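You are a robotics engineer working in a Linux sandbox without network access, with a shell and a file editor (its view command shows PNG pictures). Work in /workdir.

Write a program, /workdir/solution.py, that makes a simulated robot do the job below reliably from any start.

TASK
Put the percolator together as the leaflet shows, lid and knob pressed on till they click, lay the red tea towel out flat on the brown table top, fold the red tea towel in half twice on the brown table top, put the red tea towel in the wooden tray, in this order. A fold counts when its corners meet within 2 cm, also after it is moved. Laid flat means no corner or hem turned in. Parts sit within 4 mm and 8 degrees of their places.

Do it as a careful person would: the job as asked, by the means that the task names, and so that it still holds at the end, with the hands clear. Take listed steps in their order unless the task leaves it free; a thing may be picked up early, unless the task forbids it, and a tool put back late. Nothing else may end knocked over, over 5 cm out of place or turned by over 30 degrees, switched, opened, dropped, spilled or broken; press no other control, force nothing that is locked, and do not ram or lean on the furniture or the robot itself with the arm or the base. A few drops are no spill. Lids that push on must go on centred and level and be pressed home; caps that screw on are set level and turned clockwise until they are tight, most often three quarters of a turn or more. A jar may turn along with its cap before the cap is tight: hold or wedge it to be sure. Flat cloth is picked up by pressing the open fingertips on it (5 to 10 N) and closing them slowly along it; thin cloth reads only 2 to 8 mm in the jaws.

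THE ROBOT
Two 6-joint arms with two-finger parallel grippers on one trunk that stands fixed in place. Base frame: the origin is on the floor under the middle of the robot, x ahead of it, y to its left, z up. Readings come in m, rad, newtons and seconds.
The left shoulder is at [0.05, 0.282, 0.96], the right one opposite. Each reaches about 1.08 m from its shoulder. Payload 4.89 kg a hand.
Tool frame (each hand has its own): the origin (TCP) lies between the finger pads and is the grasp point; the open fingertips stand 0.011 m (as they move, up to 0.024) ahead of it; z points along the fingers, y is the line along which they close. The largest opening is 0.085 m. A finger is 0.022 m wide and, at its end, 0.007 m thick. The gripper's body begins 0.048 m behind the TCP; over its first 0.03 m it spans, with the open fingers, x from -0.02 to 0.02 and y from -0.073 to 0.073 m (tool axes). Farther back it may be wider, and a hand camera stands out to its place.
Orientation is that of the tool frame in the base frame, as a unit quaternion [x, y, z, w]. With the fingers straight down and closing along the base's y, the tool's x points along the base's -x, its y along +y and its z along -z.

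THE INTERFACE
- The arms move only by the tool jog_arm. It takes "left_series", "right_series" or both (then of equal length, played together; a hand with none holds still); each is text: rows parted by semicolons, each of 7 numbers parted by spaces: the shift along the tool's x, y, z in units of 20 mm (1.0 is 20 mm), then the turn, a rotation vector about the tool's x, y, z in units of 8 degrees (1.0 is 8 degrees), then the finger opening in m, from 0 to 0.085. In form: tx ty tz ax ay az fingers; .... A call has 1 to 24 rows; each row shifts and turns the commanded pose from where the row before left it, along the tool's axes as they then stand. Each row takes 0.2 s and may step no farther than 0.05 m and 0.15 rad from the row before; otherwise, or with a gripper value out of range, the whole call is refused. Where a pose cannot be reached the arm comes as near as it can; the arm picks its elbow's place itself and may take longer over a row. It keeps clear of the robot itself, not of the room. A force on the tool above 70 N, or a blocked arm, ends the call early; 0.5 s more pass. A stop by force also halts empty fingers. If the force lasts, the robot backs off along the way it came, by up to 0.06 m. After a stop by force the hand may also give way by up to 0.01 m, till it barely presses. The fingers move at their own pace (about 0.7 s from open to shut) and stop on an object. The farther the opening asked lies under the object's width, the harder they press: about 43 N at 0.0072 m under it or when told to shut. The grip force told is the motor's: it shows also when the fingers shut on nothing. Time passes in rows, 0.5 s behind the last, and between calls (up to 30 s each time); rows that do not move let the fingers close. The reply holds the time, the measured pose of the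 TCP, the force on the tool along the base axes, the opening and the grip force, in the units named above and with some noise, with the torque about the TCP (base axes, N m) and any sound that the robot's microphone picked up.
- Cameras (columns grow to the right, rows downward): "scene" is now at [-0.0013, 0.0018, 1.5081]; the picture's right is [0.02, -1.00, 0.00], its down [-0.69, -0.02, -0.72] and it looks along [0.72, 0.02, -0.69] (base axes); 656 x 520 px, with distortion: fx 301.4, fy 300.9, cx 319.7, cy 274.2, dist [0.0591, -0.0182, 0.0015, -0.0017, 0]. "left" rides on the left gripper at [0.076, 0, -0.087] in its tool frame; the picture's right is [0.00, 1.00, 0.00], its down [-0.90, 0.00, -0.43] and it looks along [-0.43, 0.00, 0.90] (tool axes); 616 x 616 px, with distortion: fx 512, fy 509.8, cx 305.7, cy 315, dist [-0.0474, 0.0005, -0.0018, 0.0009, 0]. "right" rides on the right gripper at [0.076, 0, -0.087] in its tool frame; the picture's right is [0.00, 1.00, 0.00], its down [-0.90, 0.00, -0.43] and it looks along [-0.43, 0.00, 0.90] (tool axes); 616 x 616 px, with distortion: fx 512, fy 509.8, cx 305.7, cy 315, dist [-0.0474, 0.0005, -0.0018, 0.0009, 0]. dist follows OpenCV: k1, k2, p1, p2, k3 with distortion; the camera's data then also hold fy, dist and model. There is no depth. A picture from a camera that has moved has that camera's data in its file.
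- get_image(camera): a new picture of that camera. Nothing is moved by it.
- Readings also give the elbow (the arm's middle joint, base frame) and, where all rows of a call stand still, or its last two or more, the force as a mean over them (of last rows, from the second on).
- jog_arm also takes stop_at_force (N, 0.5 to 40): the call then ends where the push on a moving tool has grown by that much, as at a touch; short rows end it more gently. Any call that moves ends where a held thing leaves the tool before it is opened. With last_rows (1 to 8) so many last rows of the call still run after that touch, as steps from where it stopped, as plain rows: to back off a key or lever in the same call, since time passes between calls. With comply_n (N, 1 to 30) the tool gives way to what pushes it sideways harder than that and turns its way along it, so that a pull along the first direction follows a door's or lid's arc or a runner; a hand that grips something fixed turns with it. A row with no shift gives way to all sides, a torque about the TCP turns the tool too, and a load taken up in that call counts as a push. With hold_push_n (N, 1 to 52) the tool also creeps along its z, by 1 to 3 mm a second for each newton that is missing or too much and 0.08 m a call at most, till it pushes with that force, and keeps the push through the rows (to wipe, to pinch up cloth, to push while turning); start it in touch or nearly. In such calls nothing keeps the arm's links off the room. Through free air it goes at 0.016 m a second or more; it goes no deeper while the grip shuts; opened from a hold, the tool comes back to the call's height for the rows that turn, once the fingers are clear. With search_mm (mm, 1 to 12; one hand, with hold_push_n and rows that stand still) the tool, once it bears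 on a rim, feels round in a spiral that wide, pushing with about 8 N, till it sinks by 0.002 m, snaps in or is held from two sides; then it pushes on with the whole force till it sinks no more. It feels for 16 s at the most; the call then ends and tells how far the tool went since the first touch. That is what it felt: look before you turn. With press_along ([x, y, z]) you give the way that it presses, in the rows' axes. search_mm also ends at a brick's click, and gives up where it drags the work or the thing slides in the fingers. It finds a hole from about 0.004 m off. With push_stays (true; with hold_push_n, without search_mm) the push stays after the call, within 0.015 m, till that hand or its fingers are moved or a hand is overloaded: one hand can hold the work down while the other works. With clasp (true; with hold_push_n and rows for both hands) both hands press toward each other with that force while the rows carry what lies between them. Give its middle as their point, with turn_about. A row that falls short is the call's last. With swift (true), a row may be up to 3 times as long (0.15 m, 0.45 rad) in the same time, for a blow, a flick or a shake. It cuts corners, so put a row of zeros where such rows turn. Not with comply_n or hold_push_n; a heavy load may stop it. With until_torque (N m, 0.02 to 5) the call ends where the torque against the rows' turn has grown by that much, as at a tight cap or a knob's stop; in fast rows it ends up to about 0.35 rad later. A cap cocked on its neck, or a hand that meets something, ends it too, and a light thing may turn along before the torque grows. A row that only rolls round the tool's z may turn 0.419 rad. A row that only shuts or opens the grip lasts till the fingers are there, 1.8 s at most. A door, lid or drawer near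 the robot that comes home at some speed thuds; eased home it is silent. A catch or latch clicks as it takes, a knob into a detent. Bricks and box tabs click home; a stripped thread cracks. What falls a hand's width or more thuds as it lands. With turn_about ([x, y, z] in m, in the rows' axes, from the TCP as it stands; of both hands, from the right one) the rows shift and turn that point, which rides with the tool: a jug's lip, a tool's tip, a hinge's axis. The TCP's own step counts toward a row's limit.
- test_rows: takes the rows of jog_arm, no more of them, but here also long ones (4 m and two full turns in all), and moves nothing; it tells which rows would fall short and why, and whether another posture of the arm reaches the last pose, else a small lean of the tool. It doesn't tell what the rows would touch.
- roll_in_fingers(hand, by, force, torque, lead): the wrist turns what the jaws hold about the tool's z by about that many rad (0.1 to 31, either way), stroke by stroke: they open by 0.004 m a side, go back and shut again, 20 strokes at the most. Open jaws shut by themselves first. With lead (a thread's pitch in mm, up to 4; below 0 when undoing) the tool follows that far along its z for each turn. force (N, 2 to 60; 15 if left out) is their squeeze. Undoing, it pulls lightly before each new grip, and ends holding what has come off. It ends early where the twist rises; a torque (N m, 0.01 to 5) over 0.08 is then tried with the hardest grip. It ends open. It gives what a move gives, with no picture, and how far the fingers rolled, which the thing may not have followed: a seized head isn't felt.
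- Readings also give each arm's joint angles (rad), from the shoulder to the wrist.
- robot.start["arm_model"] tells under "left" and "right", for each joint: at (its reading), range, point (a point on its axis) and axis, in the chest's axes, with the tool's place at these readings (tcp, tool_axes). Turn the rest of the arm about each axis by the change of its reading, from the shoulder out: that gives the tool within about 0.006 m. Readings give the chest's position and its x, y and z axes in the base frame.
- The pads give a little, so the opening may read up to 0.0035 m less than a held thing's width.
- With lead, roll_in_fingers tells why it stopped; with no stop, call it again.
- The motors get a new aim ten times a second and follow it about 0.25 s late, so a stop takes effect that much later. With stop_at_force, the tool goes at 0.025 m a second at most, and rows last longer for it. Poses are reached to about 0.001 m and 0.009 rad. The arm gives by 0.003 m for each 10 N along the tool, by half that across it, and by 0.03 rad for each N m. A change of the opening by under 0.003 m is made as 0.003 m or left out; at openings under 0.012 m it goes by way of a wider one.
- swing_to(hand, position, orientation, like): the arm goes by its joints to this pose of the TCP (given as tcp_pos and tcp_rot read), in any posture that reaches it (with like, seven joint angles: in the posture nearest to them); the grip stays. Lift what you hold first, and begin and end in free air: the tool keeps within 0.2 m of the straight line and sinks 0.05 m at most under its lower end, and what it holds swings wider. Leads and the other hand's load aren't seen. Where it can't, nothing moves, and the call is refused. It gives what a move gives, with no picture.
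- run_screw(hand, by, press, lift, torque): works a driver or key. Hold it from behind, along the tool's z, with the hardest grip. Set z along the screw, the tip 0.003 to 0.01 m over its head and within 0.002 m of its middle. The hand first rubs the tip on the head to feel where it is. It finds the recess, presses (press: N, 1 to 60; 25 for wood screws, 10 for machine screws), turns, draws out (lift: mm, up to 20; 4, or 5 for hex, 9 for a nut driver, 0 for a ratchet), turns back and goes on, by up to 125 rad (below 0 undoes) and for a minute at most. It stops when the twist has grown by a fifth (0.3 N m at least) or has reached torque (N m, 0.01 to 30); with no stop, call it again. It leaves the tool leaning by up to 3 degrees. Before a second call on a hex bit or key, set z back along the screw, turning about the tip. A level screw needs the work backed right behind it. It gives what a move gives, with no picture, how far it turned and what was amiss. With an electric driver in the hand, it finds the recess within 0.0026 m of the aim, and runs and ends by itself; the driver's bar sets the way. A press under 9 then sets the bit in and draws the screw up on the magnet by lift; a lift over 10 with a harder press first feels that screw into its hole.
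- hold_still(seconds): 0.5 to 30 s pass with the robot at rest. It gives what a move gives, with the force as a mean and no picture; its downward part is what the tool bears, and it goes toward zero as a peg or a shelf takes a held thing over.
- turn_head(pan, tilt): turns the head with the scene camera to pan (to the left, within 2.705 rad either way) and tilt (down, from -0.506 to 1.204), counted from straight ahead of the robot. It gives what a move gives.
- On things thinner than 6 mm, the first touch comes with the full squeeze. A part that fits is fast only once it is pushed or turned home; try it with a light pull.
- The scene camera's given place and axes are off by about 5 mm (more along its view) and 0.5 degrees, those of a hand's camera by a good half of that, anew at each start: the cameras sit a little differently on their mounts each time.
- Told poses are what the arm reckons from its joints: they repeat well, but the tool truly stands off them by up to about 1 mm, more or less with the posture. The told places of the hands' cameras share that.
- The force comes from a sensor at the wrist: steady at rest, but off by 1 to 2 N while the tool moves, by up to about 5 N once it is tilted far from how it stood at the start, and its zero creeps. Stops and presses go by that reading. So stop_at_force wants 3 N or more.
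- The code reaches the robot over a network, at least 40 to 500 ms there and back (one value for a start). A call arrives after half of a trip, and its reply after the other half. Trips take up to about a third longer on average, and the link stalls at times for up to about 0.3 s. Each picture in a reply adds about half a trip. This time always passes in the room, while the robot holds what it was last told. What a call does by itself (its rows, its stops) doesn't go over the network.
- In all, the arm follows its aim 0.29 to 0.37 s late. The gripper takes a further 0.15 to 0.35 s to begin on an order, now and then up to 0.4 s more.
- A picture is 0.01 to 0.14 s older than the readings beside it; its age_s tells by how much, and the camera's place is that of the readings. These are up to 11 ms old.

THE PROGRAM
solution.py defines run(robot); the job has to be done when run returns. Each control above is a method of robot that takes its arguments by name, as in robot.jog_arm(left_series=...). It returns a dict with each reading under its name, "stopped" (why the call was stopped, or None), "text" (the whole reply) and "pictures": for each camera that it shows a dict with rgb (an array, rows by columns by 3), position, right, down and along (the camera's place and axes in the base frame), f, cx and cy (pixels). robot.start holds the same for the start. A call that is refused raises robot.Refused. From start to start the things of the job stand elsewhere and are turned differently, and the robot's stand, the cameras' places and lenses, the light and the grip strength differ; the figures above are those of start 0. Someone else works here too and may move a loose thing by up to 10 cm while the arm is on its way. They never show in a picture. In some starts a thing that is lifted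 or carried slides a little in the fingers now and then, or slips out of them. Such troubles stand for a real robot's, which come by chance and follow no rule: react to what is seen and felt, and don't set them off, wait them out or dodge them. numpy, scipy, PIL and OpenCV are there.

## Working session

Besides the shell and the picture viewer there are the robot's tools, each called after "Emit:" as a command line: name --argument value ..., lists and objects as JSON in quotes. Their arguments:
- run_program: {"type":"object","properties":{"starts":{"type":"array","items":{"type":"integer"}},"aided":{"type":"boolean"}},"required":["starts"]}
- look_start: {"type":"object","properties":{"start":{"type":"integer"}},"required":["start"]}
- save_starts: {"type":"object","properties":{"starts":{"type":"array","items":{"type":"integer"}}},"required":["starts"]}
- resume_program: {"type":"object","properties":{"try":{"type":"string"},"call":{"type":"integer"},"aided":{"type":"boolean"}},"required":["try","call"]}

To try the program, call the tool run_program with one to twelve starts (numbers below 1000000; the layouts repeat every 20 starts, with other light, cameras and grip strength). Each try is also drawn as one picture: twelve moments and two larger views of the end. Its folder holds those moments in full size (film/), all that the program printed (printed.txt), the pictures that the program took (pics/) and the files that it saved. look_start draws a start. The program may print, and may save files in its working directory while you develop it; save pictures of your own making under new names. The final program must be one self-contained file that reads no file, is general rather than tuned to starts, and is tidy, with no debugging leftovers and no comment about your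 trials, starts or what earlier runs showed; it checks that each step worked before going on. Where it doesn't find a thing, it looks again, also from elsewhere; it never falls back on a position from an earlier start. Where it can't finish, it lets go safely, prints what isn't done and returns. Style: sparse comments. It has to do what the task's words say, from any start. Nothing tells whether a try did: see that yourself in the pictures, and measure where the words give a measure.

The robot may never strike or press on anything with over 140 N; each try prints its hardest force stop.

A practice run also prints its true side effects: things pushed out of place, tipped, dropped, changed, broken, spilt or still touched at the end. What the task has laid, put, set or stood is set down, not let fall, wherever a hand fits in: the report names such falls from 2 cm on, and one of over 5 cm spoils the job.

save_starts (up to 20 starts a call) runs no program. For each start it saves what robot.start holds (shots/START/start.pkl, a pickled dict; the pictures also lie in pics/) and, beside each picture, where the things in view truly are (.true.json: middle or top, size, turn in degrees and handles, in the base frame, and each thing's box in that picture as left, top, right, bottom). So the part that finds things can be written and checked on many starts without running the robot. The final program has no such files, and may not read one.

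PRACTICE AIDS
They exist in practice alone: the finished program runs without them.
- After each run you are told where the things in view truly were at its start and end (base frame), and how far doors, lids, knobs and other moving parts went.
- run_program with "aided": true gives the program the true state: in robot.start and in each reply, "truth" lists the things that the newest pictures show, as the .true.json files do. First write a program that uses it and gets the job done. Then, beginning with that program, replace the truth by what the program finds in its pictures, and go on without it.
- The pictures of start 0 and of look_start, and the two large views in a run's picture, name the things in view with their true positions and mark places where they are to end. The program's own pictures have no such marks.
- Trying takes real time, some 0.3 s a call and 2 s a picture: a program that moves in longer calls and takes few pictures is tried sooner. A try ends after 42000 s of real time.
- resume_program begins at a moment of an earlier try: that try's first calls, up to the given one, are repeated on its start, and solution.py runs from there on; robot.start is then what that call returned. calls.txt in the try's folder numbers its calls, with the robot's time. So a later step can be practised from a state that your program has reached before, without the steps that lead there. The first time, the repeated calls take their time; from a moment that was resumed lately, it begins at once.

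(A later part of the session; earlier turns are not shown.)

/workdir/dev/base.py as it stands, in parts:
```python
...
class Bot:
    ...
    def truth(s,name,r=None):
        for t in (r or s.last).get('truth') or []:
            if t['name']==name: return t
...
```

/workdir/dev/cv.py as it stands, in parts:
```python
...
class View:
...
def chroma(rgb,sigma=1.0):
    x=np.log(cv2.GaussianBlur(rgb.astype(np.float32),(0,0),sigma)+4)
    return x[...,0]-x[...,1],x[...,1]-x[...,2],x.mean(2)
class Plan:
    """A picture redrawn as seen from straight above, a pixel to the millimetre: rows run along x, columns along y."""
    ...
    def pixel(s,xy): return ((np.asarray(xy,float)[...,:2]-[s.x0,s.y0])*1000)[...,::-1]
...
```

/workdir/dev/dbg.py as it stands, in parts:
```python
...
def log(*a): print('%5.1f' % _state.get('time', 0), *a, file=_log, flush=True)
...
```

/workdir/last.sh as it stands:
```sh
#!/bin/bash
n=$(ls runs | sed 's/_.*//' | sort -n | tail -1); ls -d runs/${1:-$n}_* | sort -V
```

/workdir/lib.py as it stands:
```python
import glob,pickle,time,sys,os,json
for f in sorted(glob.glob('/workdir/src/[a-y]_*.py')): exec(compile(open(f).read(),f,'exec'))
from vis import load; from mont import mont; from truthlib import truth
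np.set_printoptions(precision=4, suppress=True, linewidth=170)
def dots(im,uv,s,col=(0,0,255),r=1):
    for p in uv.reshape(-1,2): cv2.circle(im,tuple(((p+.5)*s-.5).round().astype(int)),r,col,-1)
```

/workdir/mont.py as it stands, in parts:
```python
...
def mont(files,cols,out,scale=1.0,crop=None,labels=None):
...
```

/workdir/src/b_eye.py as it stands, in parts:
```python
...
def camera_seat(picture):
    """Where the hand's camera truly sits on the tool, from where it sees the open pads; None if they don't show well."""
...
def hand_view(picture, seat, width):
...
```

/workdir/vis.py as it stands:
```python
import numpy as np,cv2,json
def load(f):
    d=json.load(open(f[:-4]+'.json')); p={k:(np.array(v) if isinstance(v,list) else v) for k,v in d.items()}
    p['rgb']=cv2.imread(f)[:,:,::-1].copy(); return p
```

```bash
cd /workdir; grep "survey" runs/009_start35/log.txt; for d in $(./last.sh); do echo $d; python - $d <<'E'
import sys,re
out=[]
for l in open(sys.argv[1]+'/log.txt'):
    w=l.split()
    nums=[float(x) for x in re.findall(r'-?\d+\.?\d*(?:e-?\d+)?',l[6:].split(' ',1)[-1])] if len(w)>1 else []
    if w[1]=='==': out.append('\n  '+w[2][:4])
    elif w[1]=='hover': out.append('hov%.2f'%nums[-1])
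    elif w[1]=='down': out.append('dn%s%.1f'%(w[2][0],nums[2]))
    elif w[1]=='held': out.append('H(%.1f %.1f %.1f t%.0f,%.0f s%.2f)'%(*nums[:3],nums[3]*1000,nums[4]*1000,nums[6]))
    elif w[1]=='pot': out.append('P%.2f'%nums[3])
    elif w[1] in('in','seat'): out.append('%s%s%.1f'%(w[1],w[2][0],nums[2]))
    elif w[1]=='press': out.append('pr%d:%.1f'%(nums[0],nums[3]))
    elif w[1]=='after': out.append('A(p%.2f %.1f %.1f %.1f s%.2f)'%tuple(nums[3:8]))
print(' '.join(out)[1:])
E
done
```

```text
  3.5 survey pot [ 0.8028 -0.2054  0.7392] 0.94
  3.5 survey pump stem [ 0.8837 -0.4459  0.74  ] 0.41
  3.5 survey basket [ 0.8851 -0.4508  0.7399] 0.88
  3.5 survey spreader disc [ 0.8998 -0.4603  0.74  ] 0.45
  3.5 survey lid [ 0.7229 -0.3945  0.74  ] 0.99
  3.5 survey knob [ 0.6688 -0.208   0.74  ] 1.0
  8.7 survey pump stem [ 0.6843 -0.0601  0.74  ] 0.38
  8.7 survey spreader disc [ 0.6832 -0.0543  0.74  ] 0.97
 12.9 survey pump stem [ 0.8811 -0.4481  0.74  ] 0.43
 17.8 survey pump stem [ 0.814  -0.1809  0.74  ] 0.35
 22.0 survey pump stem [ 0.878  -0.447   0.7399] 0.42
 27.0 survey pump stem [0.8762 0.1169 0.74  ] 0.46
runs/009_start21
  pump hov0.78 dnT0.5 H(-0.0 -0.5 -0.4 t-2,-11 s0.66) P0.94 inT6.1 seatF4.7 A(p0.94 0.4 -0.5 4.5 s0.54) 
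  bask hov0.99 dnT0.3 H(0.2 -0.2 -0.2 t1,6 s0.82) P0.91 inT113.6 seatF65.0 A(p0.94 1.0 -0.7 65.7 s0.70) 
  spre hov0.80 dnT-0.2 H(0.1 -0.6 -0.2 t4,-6 s0.61) P0.92 inT114.0 seatF103.7 A(p0.93 0.8 -1.0 103.8 s0.90) 
  lid hov0.96 dnT0.0 H(0.1 -0.0 -0.1 t4,-16 s0.85) P0.90 inT119.4 seatF119.3 pr20:118.1 A(p0.29 -0.1 -0.2 117.3 s0.96) 
  knob hov0.97 dnT0.8 H(-0.1 0.1 -0.0 t-5,-2 s0.63) P0.94 inT141.5 seatF139.2 pr20:138.9 pr35:138.6 pr50:128.0 A(p0.36 0.2 -0.1 132.2 s0.90)
runs/009_start23
  pump hov0.77 dnT-0.3 H(-0.2 1.0 0.0 t-7,6 s0.61) P0.86 inT6.2 seatF4.1 A(p0.79 0.2 0.1 4.2 s0.50) 
  bask hov0.00 hov0.96 dnT0.2 H(0.0 -0.6 0.4 t-11,-9 s0.84) P0.79 inT114.8 seatF64.6 A(p0.82 -0.5 0.0 65.7 s0.68) 
  spre hov0.86 dnT0.7 H(0.5 0.7 -2.3 t-1,-1 s0.46) P0.78 inT113.4 seatF102.7 A(p0.81 0.7 -0.6 103.7 s0.89) 
  lid hov0.99 dnT0.3 H(-0.0 0.1 0.6 t10,-9 s0.89) P0.74 inT119.3 seatF119.2 pr20:117.9 A(p0.31 -0.7 -0.1 116.9 s0.95) 
  knob hov0.97 dnT0.5 H(0.6 -0.6 -0.2 t5,3 s0.58) P0.96 inT141.8 seatF138.4 pr20:137.2 A(p0.30 -0.9 -0.3 137.7 s0.97)
runs/009_start25
  pump hov0.79 dnT-0.1 H(-1.1 -0.1 -0.4 t-1,0 s0.67) P0.97 inT6.8 seatF4.5 A(p0.98 -0.1 -0.8 4.5 s0.54) 
  bask hov0.97 dnT0.8 H(0.1 0.1 -0.0 t-1,3 s0.88) P0.95 inT113.7 seatF65.0 A(p0.97 0.1 -1.6 65.7 s0.80) 
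  spre hov0.86 dnT-0.3 H(-0.1 -0.2 0.0 t-7,3 s0.75) P0.98 inT114.9 seatF102.9 A(p0.97 -0.2 -1.7 103.8 s0.91) 
  lid hov0.89 dnT-0.5 H(-0.2 0.2 0.4 t-2,-1 s0.87) P0.97 inT119.4 seatF119.2 pr20:117.7 A(p0.32 -0.0 0.1 117.5 s0.96) 
  knob hov0.93 dnT-0.4 H(0.0 -0.2 -0.1 t-4,2 s0.65) P0.97 inF144.7 pr20:138.7 pr35:138.4 pr50:136.9 A(p0.29 -0.0 0.1 136.4 s0.84)
runs/009_start26
  pump hov0.76 dnT-0.1 H(-0.9 0.1 -0.1 t-15,-2 s0.76) P0.95 inT6.8 seatF4.5 A(p0.92 -0.3 0.1 4.2 s0.56) 
  bask hov0.98 dnT-0.7 H(-0.5 0.1 0.5 t-10,8 s0.89) P0.93 inT114.4 seatF65.1 A(p0.93 -1.1 -0.8 65.5 s0.63) 
  spre hov0.90 dnT0.5 H(-0.4 -0.6 0.3 t-5,8 s0.82) P0.93 inT114.6 seatF103.0 A(p0.94 -1.7 -1.0 103.6 s0.89) 
  lid hov0.00 hov0.95 dnT0.4 H(-0.6 -0.2 0.6 t-8,1 s0.97) P0.91 inT119.7 seatF119.6 pr20:118.5 A(p0.22 0.3 0.3 119.3 s0.99) 
  knob hov0.97 dnT-0.3 H(-1.0 -0.8 0.2 t-9,11 s0.62) P0.99 inT141.6 seatF138.4 pr20:137.2 A(p0.36 -0.0 0.4 132.4 s0.90)
runs/009_start27
  pump hov0.80 dnT-0.2 H(-0.7 -0.4 -0.2 t-8,-11 s0.72) P0.99 inT6.2 seatF4.2 A(p1.00 -0.9 -0.3 3.8 s0.56) 
  bask hov0.97 dnT0.4 H(-0.7 -0.5 0.2 t1,-1 s0.81) P0.96 inT114.4 seatF65.0 A(p0.95 -1.5 -1.0 65.3 s0.67) 
  spre hov0.90 dnT0.0 H(-0.3 -0.8 -0.2 t-11,5 s0.70) P0.98 inT113.8 seatF103.6 A(p0.96 -1.3 -1.0 103.4 s0.91) 
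  lid hov0.97 dnT-0.4 H(-0.7 0.1 0.2 t6,6 s0.93) P0.98 inT119.2 seatF119.2 pr20:117.9 A(p0.30 -0.0 -0.2 117.8 s0.95) 
  knob hov0.98 dnT-0.6 H(-0.8 -0.2 0.1 t4,1 s0.62) P0.96 inT141.7 seatF138.6 pr20:138.4 pr35:137.0 A(p0.40 0.5 -0.2 132.3 s0.97)
runs/009_start28
  pump hov0.82 dnT-0.3 H(0.5 0.2 -0.6 t-9,-1 s0.72) P0.95 inT6.1 seatF3.7 A(p0.90 -0.1 0.8 4.1 s0.56) 
  bask hov0.99 dnT0.5 H(1.1 -0.1 0.0 t-2,2 s0.79) P0.88 inT113.6 seatF64.6 A(p0.84 -0.3 1.4 65.6 s0.71) 
  spre hov0.82 dnT0.4 H(1.0 0.6 -1.7 t-4,-1 s0.38) P0.88 inT114.4 seatF102.7 A(p0.84 -0.3 1.1 103.7 s0.92) 
  lid hov0.97 dnT-0.9 H(0.2 0.0 0.4 t4,-7 s0.89) P0.86 inT119.0 seatF118.9 pr20:117.8 A(p0.20 0.2 -0.2 119.7 s0.96) 
  knob hov0.97 dnT0.0 H(-0.3 0.9 -0.1 t-8,-12 s0.53) P0.97 inT141.6 seatF138.4 pr20:138.1 pr35:136.6 A(p0.26 -0.2 -0.3 136.7 s0.98)
runs/009_start30
  pump hov0.85 dnT-0.1 H(1.3 -0.5 -1.5 t-0,-1 s0.56) P0.95 inF7.3 A(p0.95 0.0 -0.0 4.3 s0.50) 
  bask hov0.99 dnT-0.0 H(0.7 -0.1 0.0 t-2,-3 s0.88) P0.93 inT114.5 seatF64.7 A(p0.95 0.3 0.2 65.8 s0.62) 
  spre hov0.81 dnT0.8 H(1.0 0.3 -0.0 t-1,-1 s0.77) P0.93 inT114.0 seatF103.1 A(p0.93 0.7 0.6 103.8 s0.89) 
  lid hov0.95 dnT-0.3 H(0.7 -0.3 0.7 t4,-4 s0.95) P0.89 inF122.4 pr20:117.9 A(p0.22 0.2 0.0 119.6 s0.93) 
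  knob hov0.98 dnT-0.5 H(0.8 -0.3 0.1 t-10,-1 s0.63) P0.93 inT142.0 seatF138.6 pr20:138.2 pr35:137.3 A(p0.36 -0.2 -0.1 132.7 s0.97)
runs/009_start31
  pump hov0.83 dnT0.2 H(-0.6 -0.9 0.1 t4,-1 s0.72) P0.98 inT6.1 seatF4.4 A(p0.97 -0.3 -0.6 4.4 s0.54) 
  bask hov0.99 dnT0.2 H(-0.2 -0.4 0.4 t-5,5 s0.85) P0.96 inT114.1 seatF65.1 A(p0.99 -1.3 -1.0 65.6 s0.72) 
  spre hov0.95 dnT-0.1 H(-0.5 0.0 -0.0 t-2,9 s0.70) P1.00 inT114.5 seatF103.3 A(p0.99 -2.1 -0.8 103.7 s0.91) 
  lid hov1.00 dnT-0.2 H(-0.2 -0.2 0.2 t-19,-2 s0.59) P0.98 inT119.5 seatF118.9 pr20:117.5 A(p0.32 0.1 0.1 117.0 s0.96) 
  knob hov0.97 dnT-0.1 H(-1.0 0.2 0.4 t4,-1 s0.62) P0.93 inT141.7 seatF138.9 pr20:137.7 A(p0.31 0.1 0.0 136.8 s0.95)
runs/009_start33
  pump hov0.77 dnT-0.3 H(-0.7 -0.3 -0.3 t-0,2 s0.80) P0.96 inT6.1 seatF4.5 A(p0.82 -0.7 -0.5 4.0 s0.51) 
  bask hov0.97 dnT0.5 H(-0.6 -0.4 0.3 t-9,4 s0.90) P0.89 inT114.1 seatF64.8 A(p0.84 -1.5 -0.4 65.6 s0.76) 
  spre hov0.82 dnT-0.2 H(-0.8 -0.3 0.3 t1,2 s0.73) P0.85 inT113.8 seatF102.9 A(p0.86 -1.7 -0.1 103.7 s0.91) 
  lid hov0.91 dnT0.1 H(-0.8 0.3 0.3 t10,-1 s0.84) P0.90 inF119.2 pr20:117.7 A(p0.27 -0.4 -0.1 117.6 s0.97) 
  knob hov0.97 dnT-0.3 H(-0.7 0.0 0.2 t0,-2 s0.71) P1.00 inT141.3 seatF138.5 pr20:138.2 pr35:136.9 A(p0.35 -0.2 0.2 132.6 s0.86)
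runs/009_start34
  pump hov0.81 dnT-0.2 H(-0.9 -0.8 -1.8 t-3,-2 s0.81) P0.94 inT6.5 seatF6.5 A(p0.89 -0.5 0.7 4.3 s0.51) 
  bask hov0.98 dnT0.2 H(-1.3 0.4 -0.2 t2,-7 s0.86) P0.90 inT114.2 seatF65.2 A(p0.92 -1.1 0.8 65.3 s0.70) 
  spre hov0.82 dnT-0.4 H(-0.0 -0.3 -0.1 t2,-0 s0.16) P0.92 inT113.7 seatF109.3 A(p0.92 -0.9 1.2 103.4 s0.91) 
  lid hov0.99 dnT-0.5 H(-1.2 -0.8 0.2 t-22,-7 s0.56) P0.90 inF121.6 pr20:117.2 A(p0.32 0.5 0.1 113.8 s0.97) 
  knob hov0.95 dnT0.1 H(-1.7 -0.6 0.1 t1,-1 s0.62) P0.97 inF145.6 pr20:139.2 pr35:137.5 A(p0.35 1.1 -0.2 131.6 s0.98)
runs/009_start35

runs/009_start36
  pump hov0.80 dnT-0.4 H(-0.7 -0.8 -0.4 t-4,2 s0.73) P0.94 inT5.2 seatF4.4 A(p0.93 -0.6 0.4 4.2 s0.56) 
  bask hov0.98 dnT-0.5 H(-0.6 -0.2 0.2 t7,10 s0.89) P0.93 inT114.3 seatF65.0 A(p0.86 -1.8 -0.1 65.7 s0.65) 
  spre hov0.90 dnT0.4 H(-0.4 0.7 -0.2 t3,-10 s0.80) P0.89 inT114.3 seatF103.2 A(p0.90 -2.0 -0.4 103.9 s0.90) 
  lid hov0.93 dnT0.9 H(-1.0 -0.6 0.8 t-2,4 s0.93) P0.93 inT119.5 seatF119.1 pr20:117.7 A(p0.25 -0.3 -0.3 118.0 s0.93) 
  knob hov1.00 dnT-0.0 H(-0.2 -0.0 0.1 t1,2 s0.74) P0.96 inT142.4 seatF138.3 pr20:138.0 pr35:137.0 A(p0.30 -0.2 -0.0 133.2 s0.95)
```

```bash
cd /workdir; cat > pics.py <<'E'
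import glob,re
def pics(run):
    """list of (file, following log line)"""
    fs=[f for f in sorted(glob.glob(run+'/pics/*.png'),key=lambda f:int(f.split('/')[-1].split('_')[0])) if not f.split('/')[-1].startswith('000_')]
    L=open(run+'/log.txt').read().split('\n'); out=[]; k=0
    for i,l in enumerate(L):
        if l[5:].strip().startswith('pic '):
            if k<len(fs): out.append((fs[k],L[i+1] if i+1<len(L) else ''))
            k+=1
    return out
E
python - <<'E'
from pics import pics; from mont import mont
fs=[];lb=[]
for s,ks in[(34,[0,1,2,3,4]),(28,[2]),(23,[2]),(31,[3])]:
    p=[x for x in pics(f'runs/009_start{s}') if ' held ' in x[1]]
    for k in ks: fs.append(p[k][0]); lb.append(f'{s} {k}')
mont(fs,4,'v/a.png',1,crop=(130,130,490,560),labels=lb)
E
grep -A8 "== spreader" runs/009_start34/log.txt | cut -c1-150
```

```text
 45.4 == spreader disc
 48.7   pic 32 right
 48.7 hover spreader disc [ 0.6999 -0.0412  0.7398] 0.82
 51.5 down True [-0.9862  0.4232 -0.4476] [-0.1 -0.9  0.6]
 53.0 grip 0.0148 44.0 [-0.1 -0.9  0.8]
 56.0 carried True 0.0148 [-0.3  0.  -0.5] [ 0.2503 -0.2111  0.7973]
 56.0   pic 37 right
 56.0 held [-0.0494 -0.3217 -0.1137] [ 0.002 -0.     1.   ] 0.16
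 56.0 pot [ 0.8968 -0.1904  0.7393] 0.92 [ 0.0968 -0.0778 -0.671 ]
```

View /workdir/v/a.png

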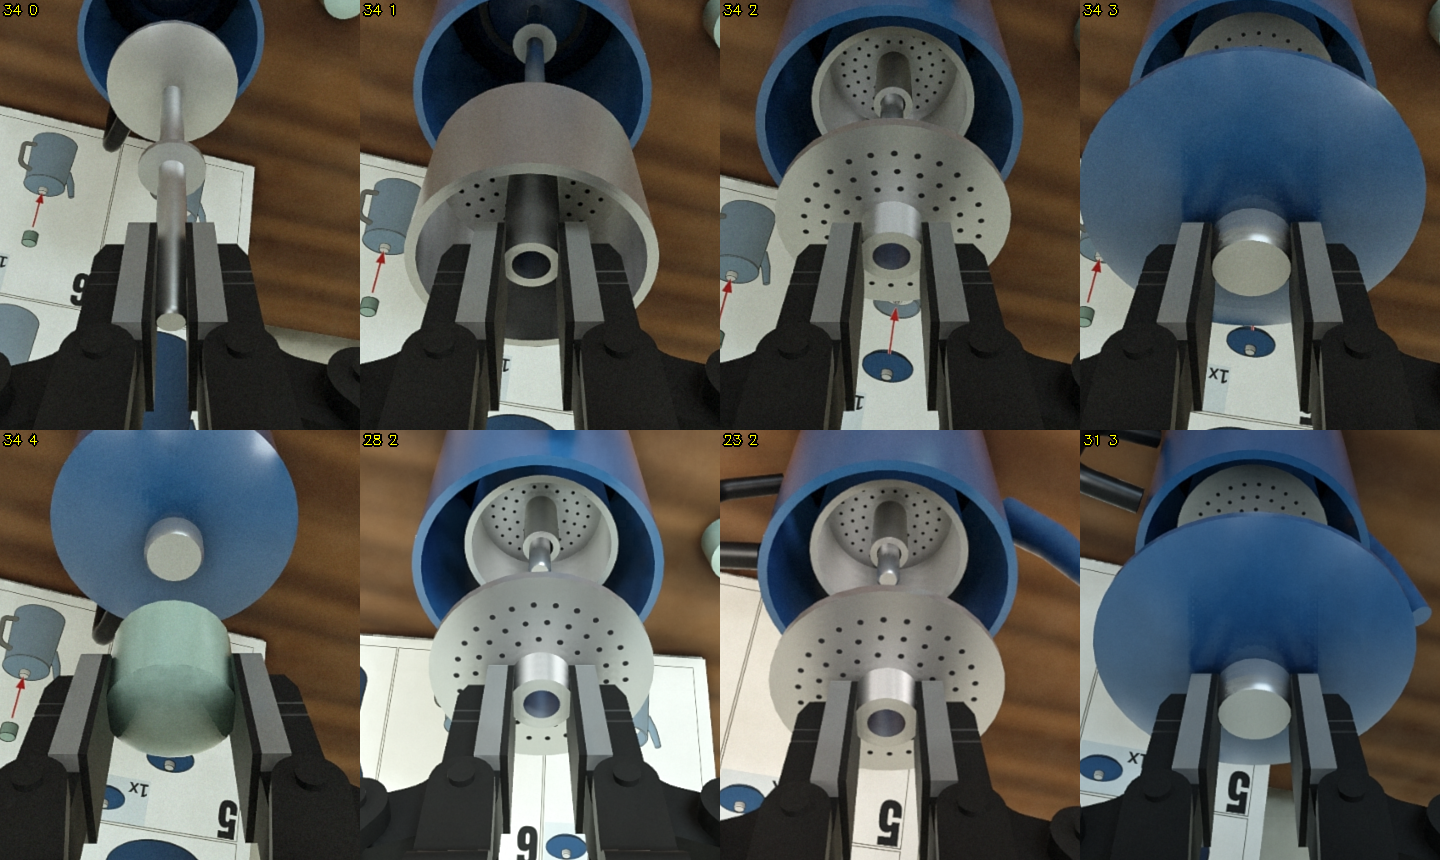

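```bash
cd /workdir
cat > t5.py <<'E'
exec(open('lib.py').read())
exec(open('dev/cv.py').read().split('class Plan')[1].join(['class Plan','']).split('def disk')[0])
ims=[]
for i in range(20):
    T=truth(i); c=T['wooden tray inside']['top']; row=[]
    for cam in('left','scene'):
        p=load(f'shots/{i}/pics/000_{cam}.png'); v=View(p) if cam=='scene' else hand_view(p,camera_seat(p),.085)
        P=Plan(v,(0.55,1.2,-0.6,0.8),0.755,v.mask); a,b,l=chroma(P.rgb); s=P.seen.copy(); s[:70]=0
        aw,bw,lw=(np.median(k[s]) for k in(a,b,l))
        m=np.zeros(a.shape,np.uint8); cv2.circle(m,tuple(P.pixel(c).astype(int)),95,1,-1); m=(m>0)&P.seen
        if m.sum()>500: row.append(cam+' '+' '.join('[%.2f %.2f %.2f]'%tuple(np.percentile(k[m]-w,[5,50,95])) for k,w in((a,aw),(b,bw),(l,lw))))
        if cam=='scene' and i<6: ims.append(P.rgb[::-1,::-1,::-1])
    print(i,' | '.join(row))
mont(ims,2,'v/a.png',0.5)
E
python t5.py
```

```text
0 left [-0.20 -0.15 -0.10] [-0.09 -0.03 0.04] [0.54 0.65 0.77] | scene [-0.19 -0.15 -0.11] [-0.08 -0.02 0.05] [0.59 0.73 0.83]
1 left [-0.20 -0.15 -0.12] [-0.10 -0.03 0.04] [0.51 0.63 0.76] | scene [-0.18 -0.15 -0.11] [-0.09 -0.03 0.05] [0.56 0.68 0.80]
2 left [-0.17 -0.14 -0.09] [-0.03 0.00 0.07] [0.52 0.66 0.73] | scene [-0.15 -0.11 -0.08] [-0.03 0.02 0.09] [0.37 0.68 0.80]
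3 left [-0.20 -0.16 -0.11] [-0.08 -0.02 0.05] [0.48 0.58 0.68] | scene [-0.18 -0.14 -0.09] [-0.07 -0.01 0.08] [0.56 0.69 0.80]
4 left [-0.19 -0.15 -0.10] [-0.08 -0.02 0.06] [0.40 0.53 0.64] | scene [-0.32 -0.15 -0.09] [-0.38 -0.03 0.08] [-1.11 0.63 0.82]
5 left [-0.20 -0.14 -0.09] [-0.08 -0.02 0.06] [0.48 0.62 0.74] | scene [-0.18 -0.14 -0.10] [-0.06 -0.01 0.06] [0.58 0.70 0.81]
6 left [-0.16 -0.12 -0.09] [-0.04 0.02 0.09] [0.47 0.58 0.73] | scene [-0.15 -0.12 -0.10] [-0.03 0.02 0.08] [0.50 0.66 0.76]
7 left [-0.13 -0.09 -0.05] [-0.00 0.04 0.12] [0.40 0.55 0.67] | scene [-0.13 -0.09 -0.05] [-0.00 0.05 0.13] [0.45 0.60 0.74]
8 left [-0.19 -0.14 -0.09] [-0.06 -0.00 0.07] [0.50 0.62 0.74] | scene [-0.17 -0.14 -0.09] [-0.06 -0.00 0.08] [0.54 0.67 0.79]
9 left [-0.20 -0.16 -0.11] [-0.08 -0.02 0.06] [0.36 0.48 0.58] | scene [-0.29 -0.16 -0.06] [-0.36 -0.03 0.09] [-1.26 0.59 0.77]
10 left [-0.16 -0.13 -0.09] [-0.04 0.01 0.10] [0.45 0.60 0.71] | scene [-0.18 -0.14 -0.10] [-0.04 0.03 0.12] [0.50 0.66 0.80]
11 left [-0.21 -0.15 -0.11] [-0.08 -0.02 0.06] [0.51 0.68 0.82] | scene [-0.18 -0.15 -0.11] [-0.05 0.00 0.08] [0.60 0.75 0.86]
12 left [-0.22 -0.16 -0.12] [-0.09 -0.03 0.04] [0.49 0.61 0.74] | scene [-0.20 -0.16 -0.11] [-0.07 -0.02 0.06] [0.52 0.68 0.79]
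13 left [-0.18 -0.13 -0.09] [-0.07 -0.02 0.06] [0.51 0.64 0.77] | scene [-0.17 -0.13 -0.09] [-0.04 0.01 0.09] [0.58 0.73 0.84]
14 left [-0.18 -0.14 -0.09] [-0.06 -0.01 0.06] [0.43 0.54 0.65] | scene [-0.16 -0.13 -0.08] [-0.05 0.01 0.08] [0.46 0.69 0.79]
15 left [-0.19 -0.15 -0.11] [-0.09 -0.04 0.03] [0.56 0.68 0.79] | scene [-0.17 -0.14 -0.10] [-0.08 -0.02 0.05] [0.58 0.72 0.84]
16 left [-0.21 -0.16 -0.10] [-0.09 -0.03 0.05] [0.45 0.59 0.70] | scene [-0.18 -0.14 -0.10] [-0.05 0.00 0.08] [0.50 0.67 0.78]
17 left [-0.19 -0.15 -0.10] [-0.07 -0.02 0.05] [0.48 0.61 0.71] | scene [-0.17 -0.13 -0.09] [-0.04 0.01 0.07] [0.58 0.70 0.80]
18 left [-0.20 -0.15 -0.10] [-0.08 -0.02 0.05] [0.55 0.67 0.79] | scene [-0.18 -0.14 -0.10] [-0.06 -0.01 0.05] [0.58 0.70 0.80]
19 left [-0.23 -0.18 -0.14] [-0.11 -0.04 0.03] [0.51 0.61 0.71] | scene [-0.20 -0.16 -0.12] [-0.08 -0.02 0.04] [0.60 0.70 0.81]
```

View /workdir/v/a.png

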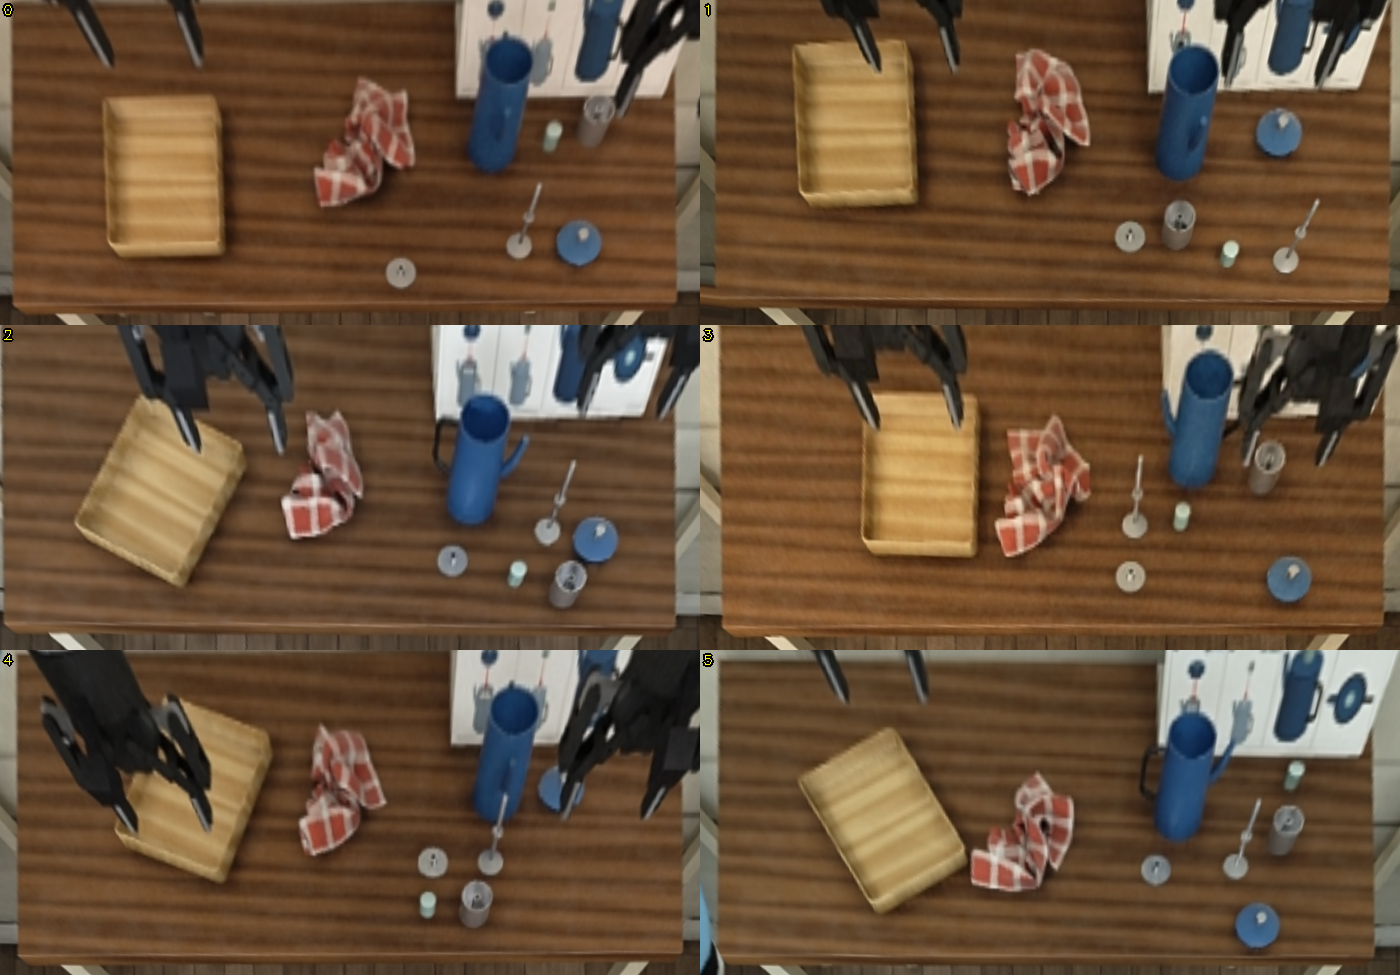

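```bash
cd /workdir && ls && wc -l src/* dev/*.py && cat mk.sh last.sh lib.py
```

```text
dev
last.sh
lib.py
mk.sh
mont.py
pics
pics.py
runs
shots
solution.py
src
start0
t1.py
t2.py
t3.py
t4.py
t5.py
t6.py
t7.py
truthlib.py
v
vis.py
   95 src/a_geo.py
  131 src/b_eye.py
   94 src/c_parts.py
  108 src/d_rig.py
  189 src/e_pot.py
   66 dev/base.py
   97 dev/cv.py
   24 dev/dbg.py
   16 dev/e1.py
   18 dev/e2.py
   43 dev/e3.py
   26 dev/e4.py
   64 dev/e5.py
   17 dev/e6.py
   63 dev/fit.py
   25 dev/kin.py
    4 dev/r1.py
 1080 total
#!/bin/bash
cat "$@" > /workdir/solution.py
#!/bin/bash
n=$(ls runs | sed 's/_.*//' | sort -n | tail -1); ls -d runs/${1:-$n}_* | sort -V
import glob,pickle,time,sys,os,json
for f in sorted(glob.glob('/workdir/src/[a-y]_*.py')): exec(compile(open(f).read(),f,'exec'))
from vis import load; from mont import mont; from truthlib import truth
np.set_printoptions(precision=4, suppress=True, linewidth=170)
def dots(im,uv,s,col=(0,0,255),r=1):
    for p in uv.reshape(-1,2): cv2.circle(im,tuple(((p+.5)*s-.5).round().astype(int)),r,col,-1)
```

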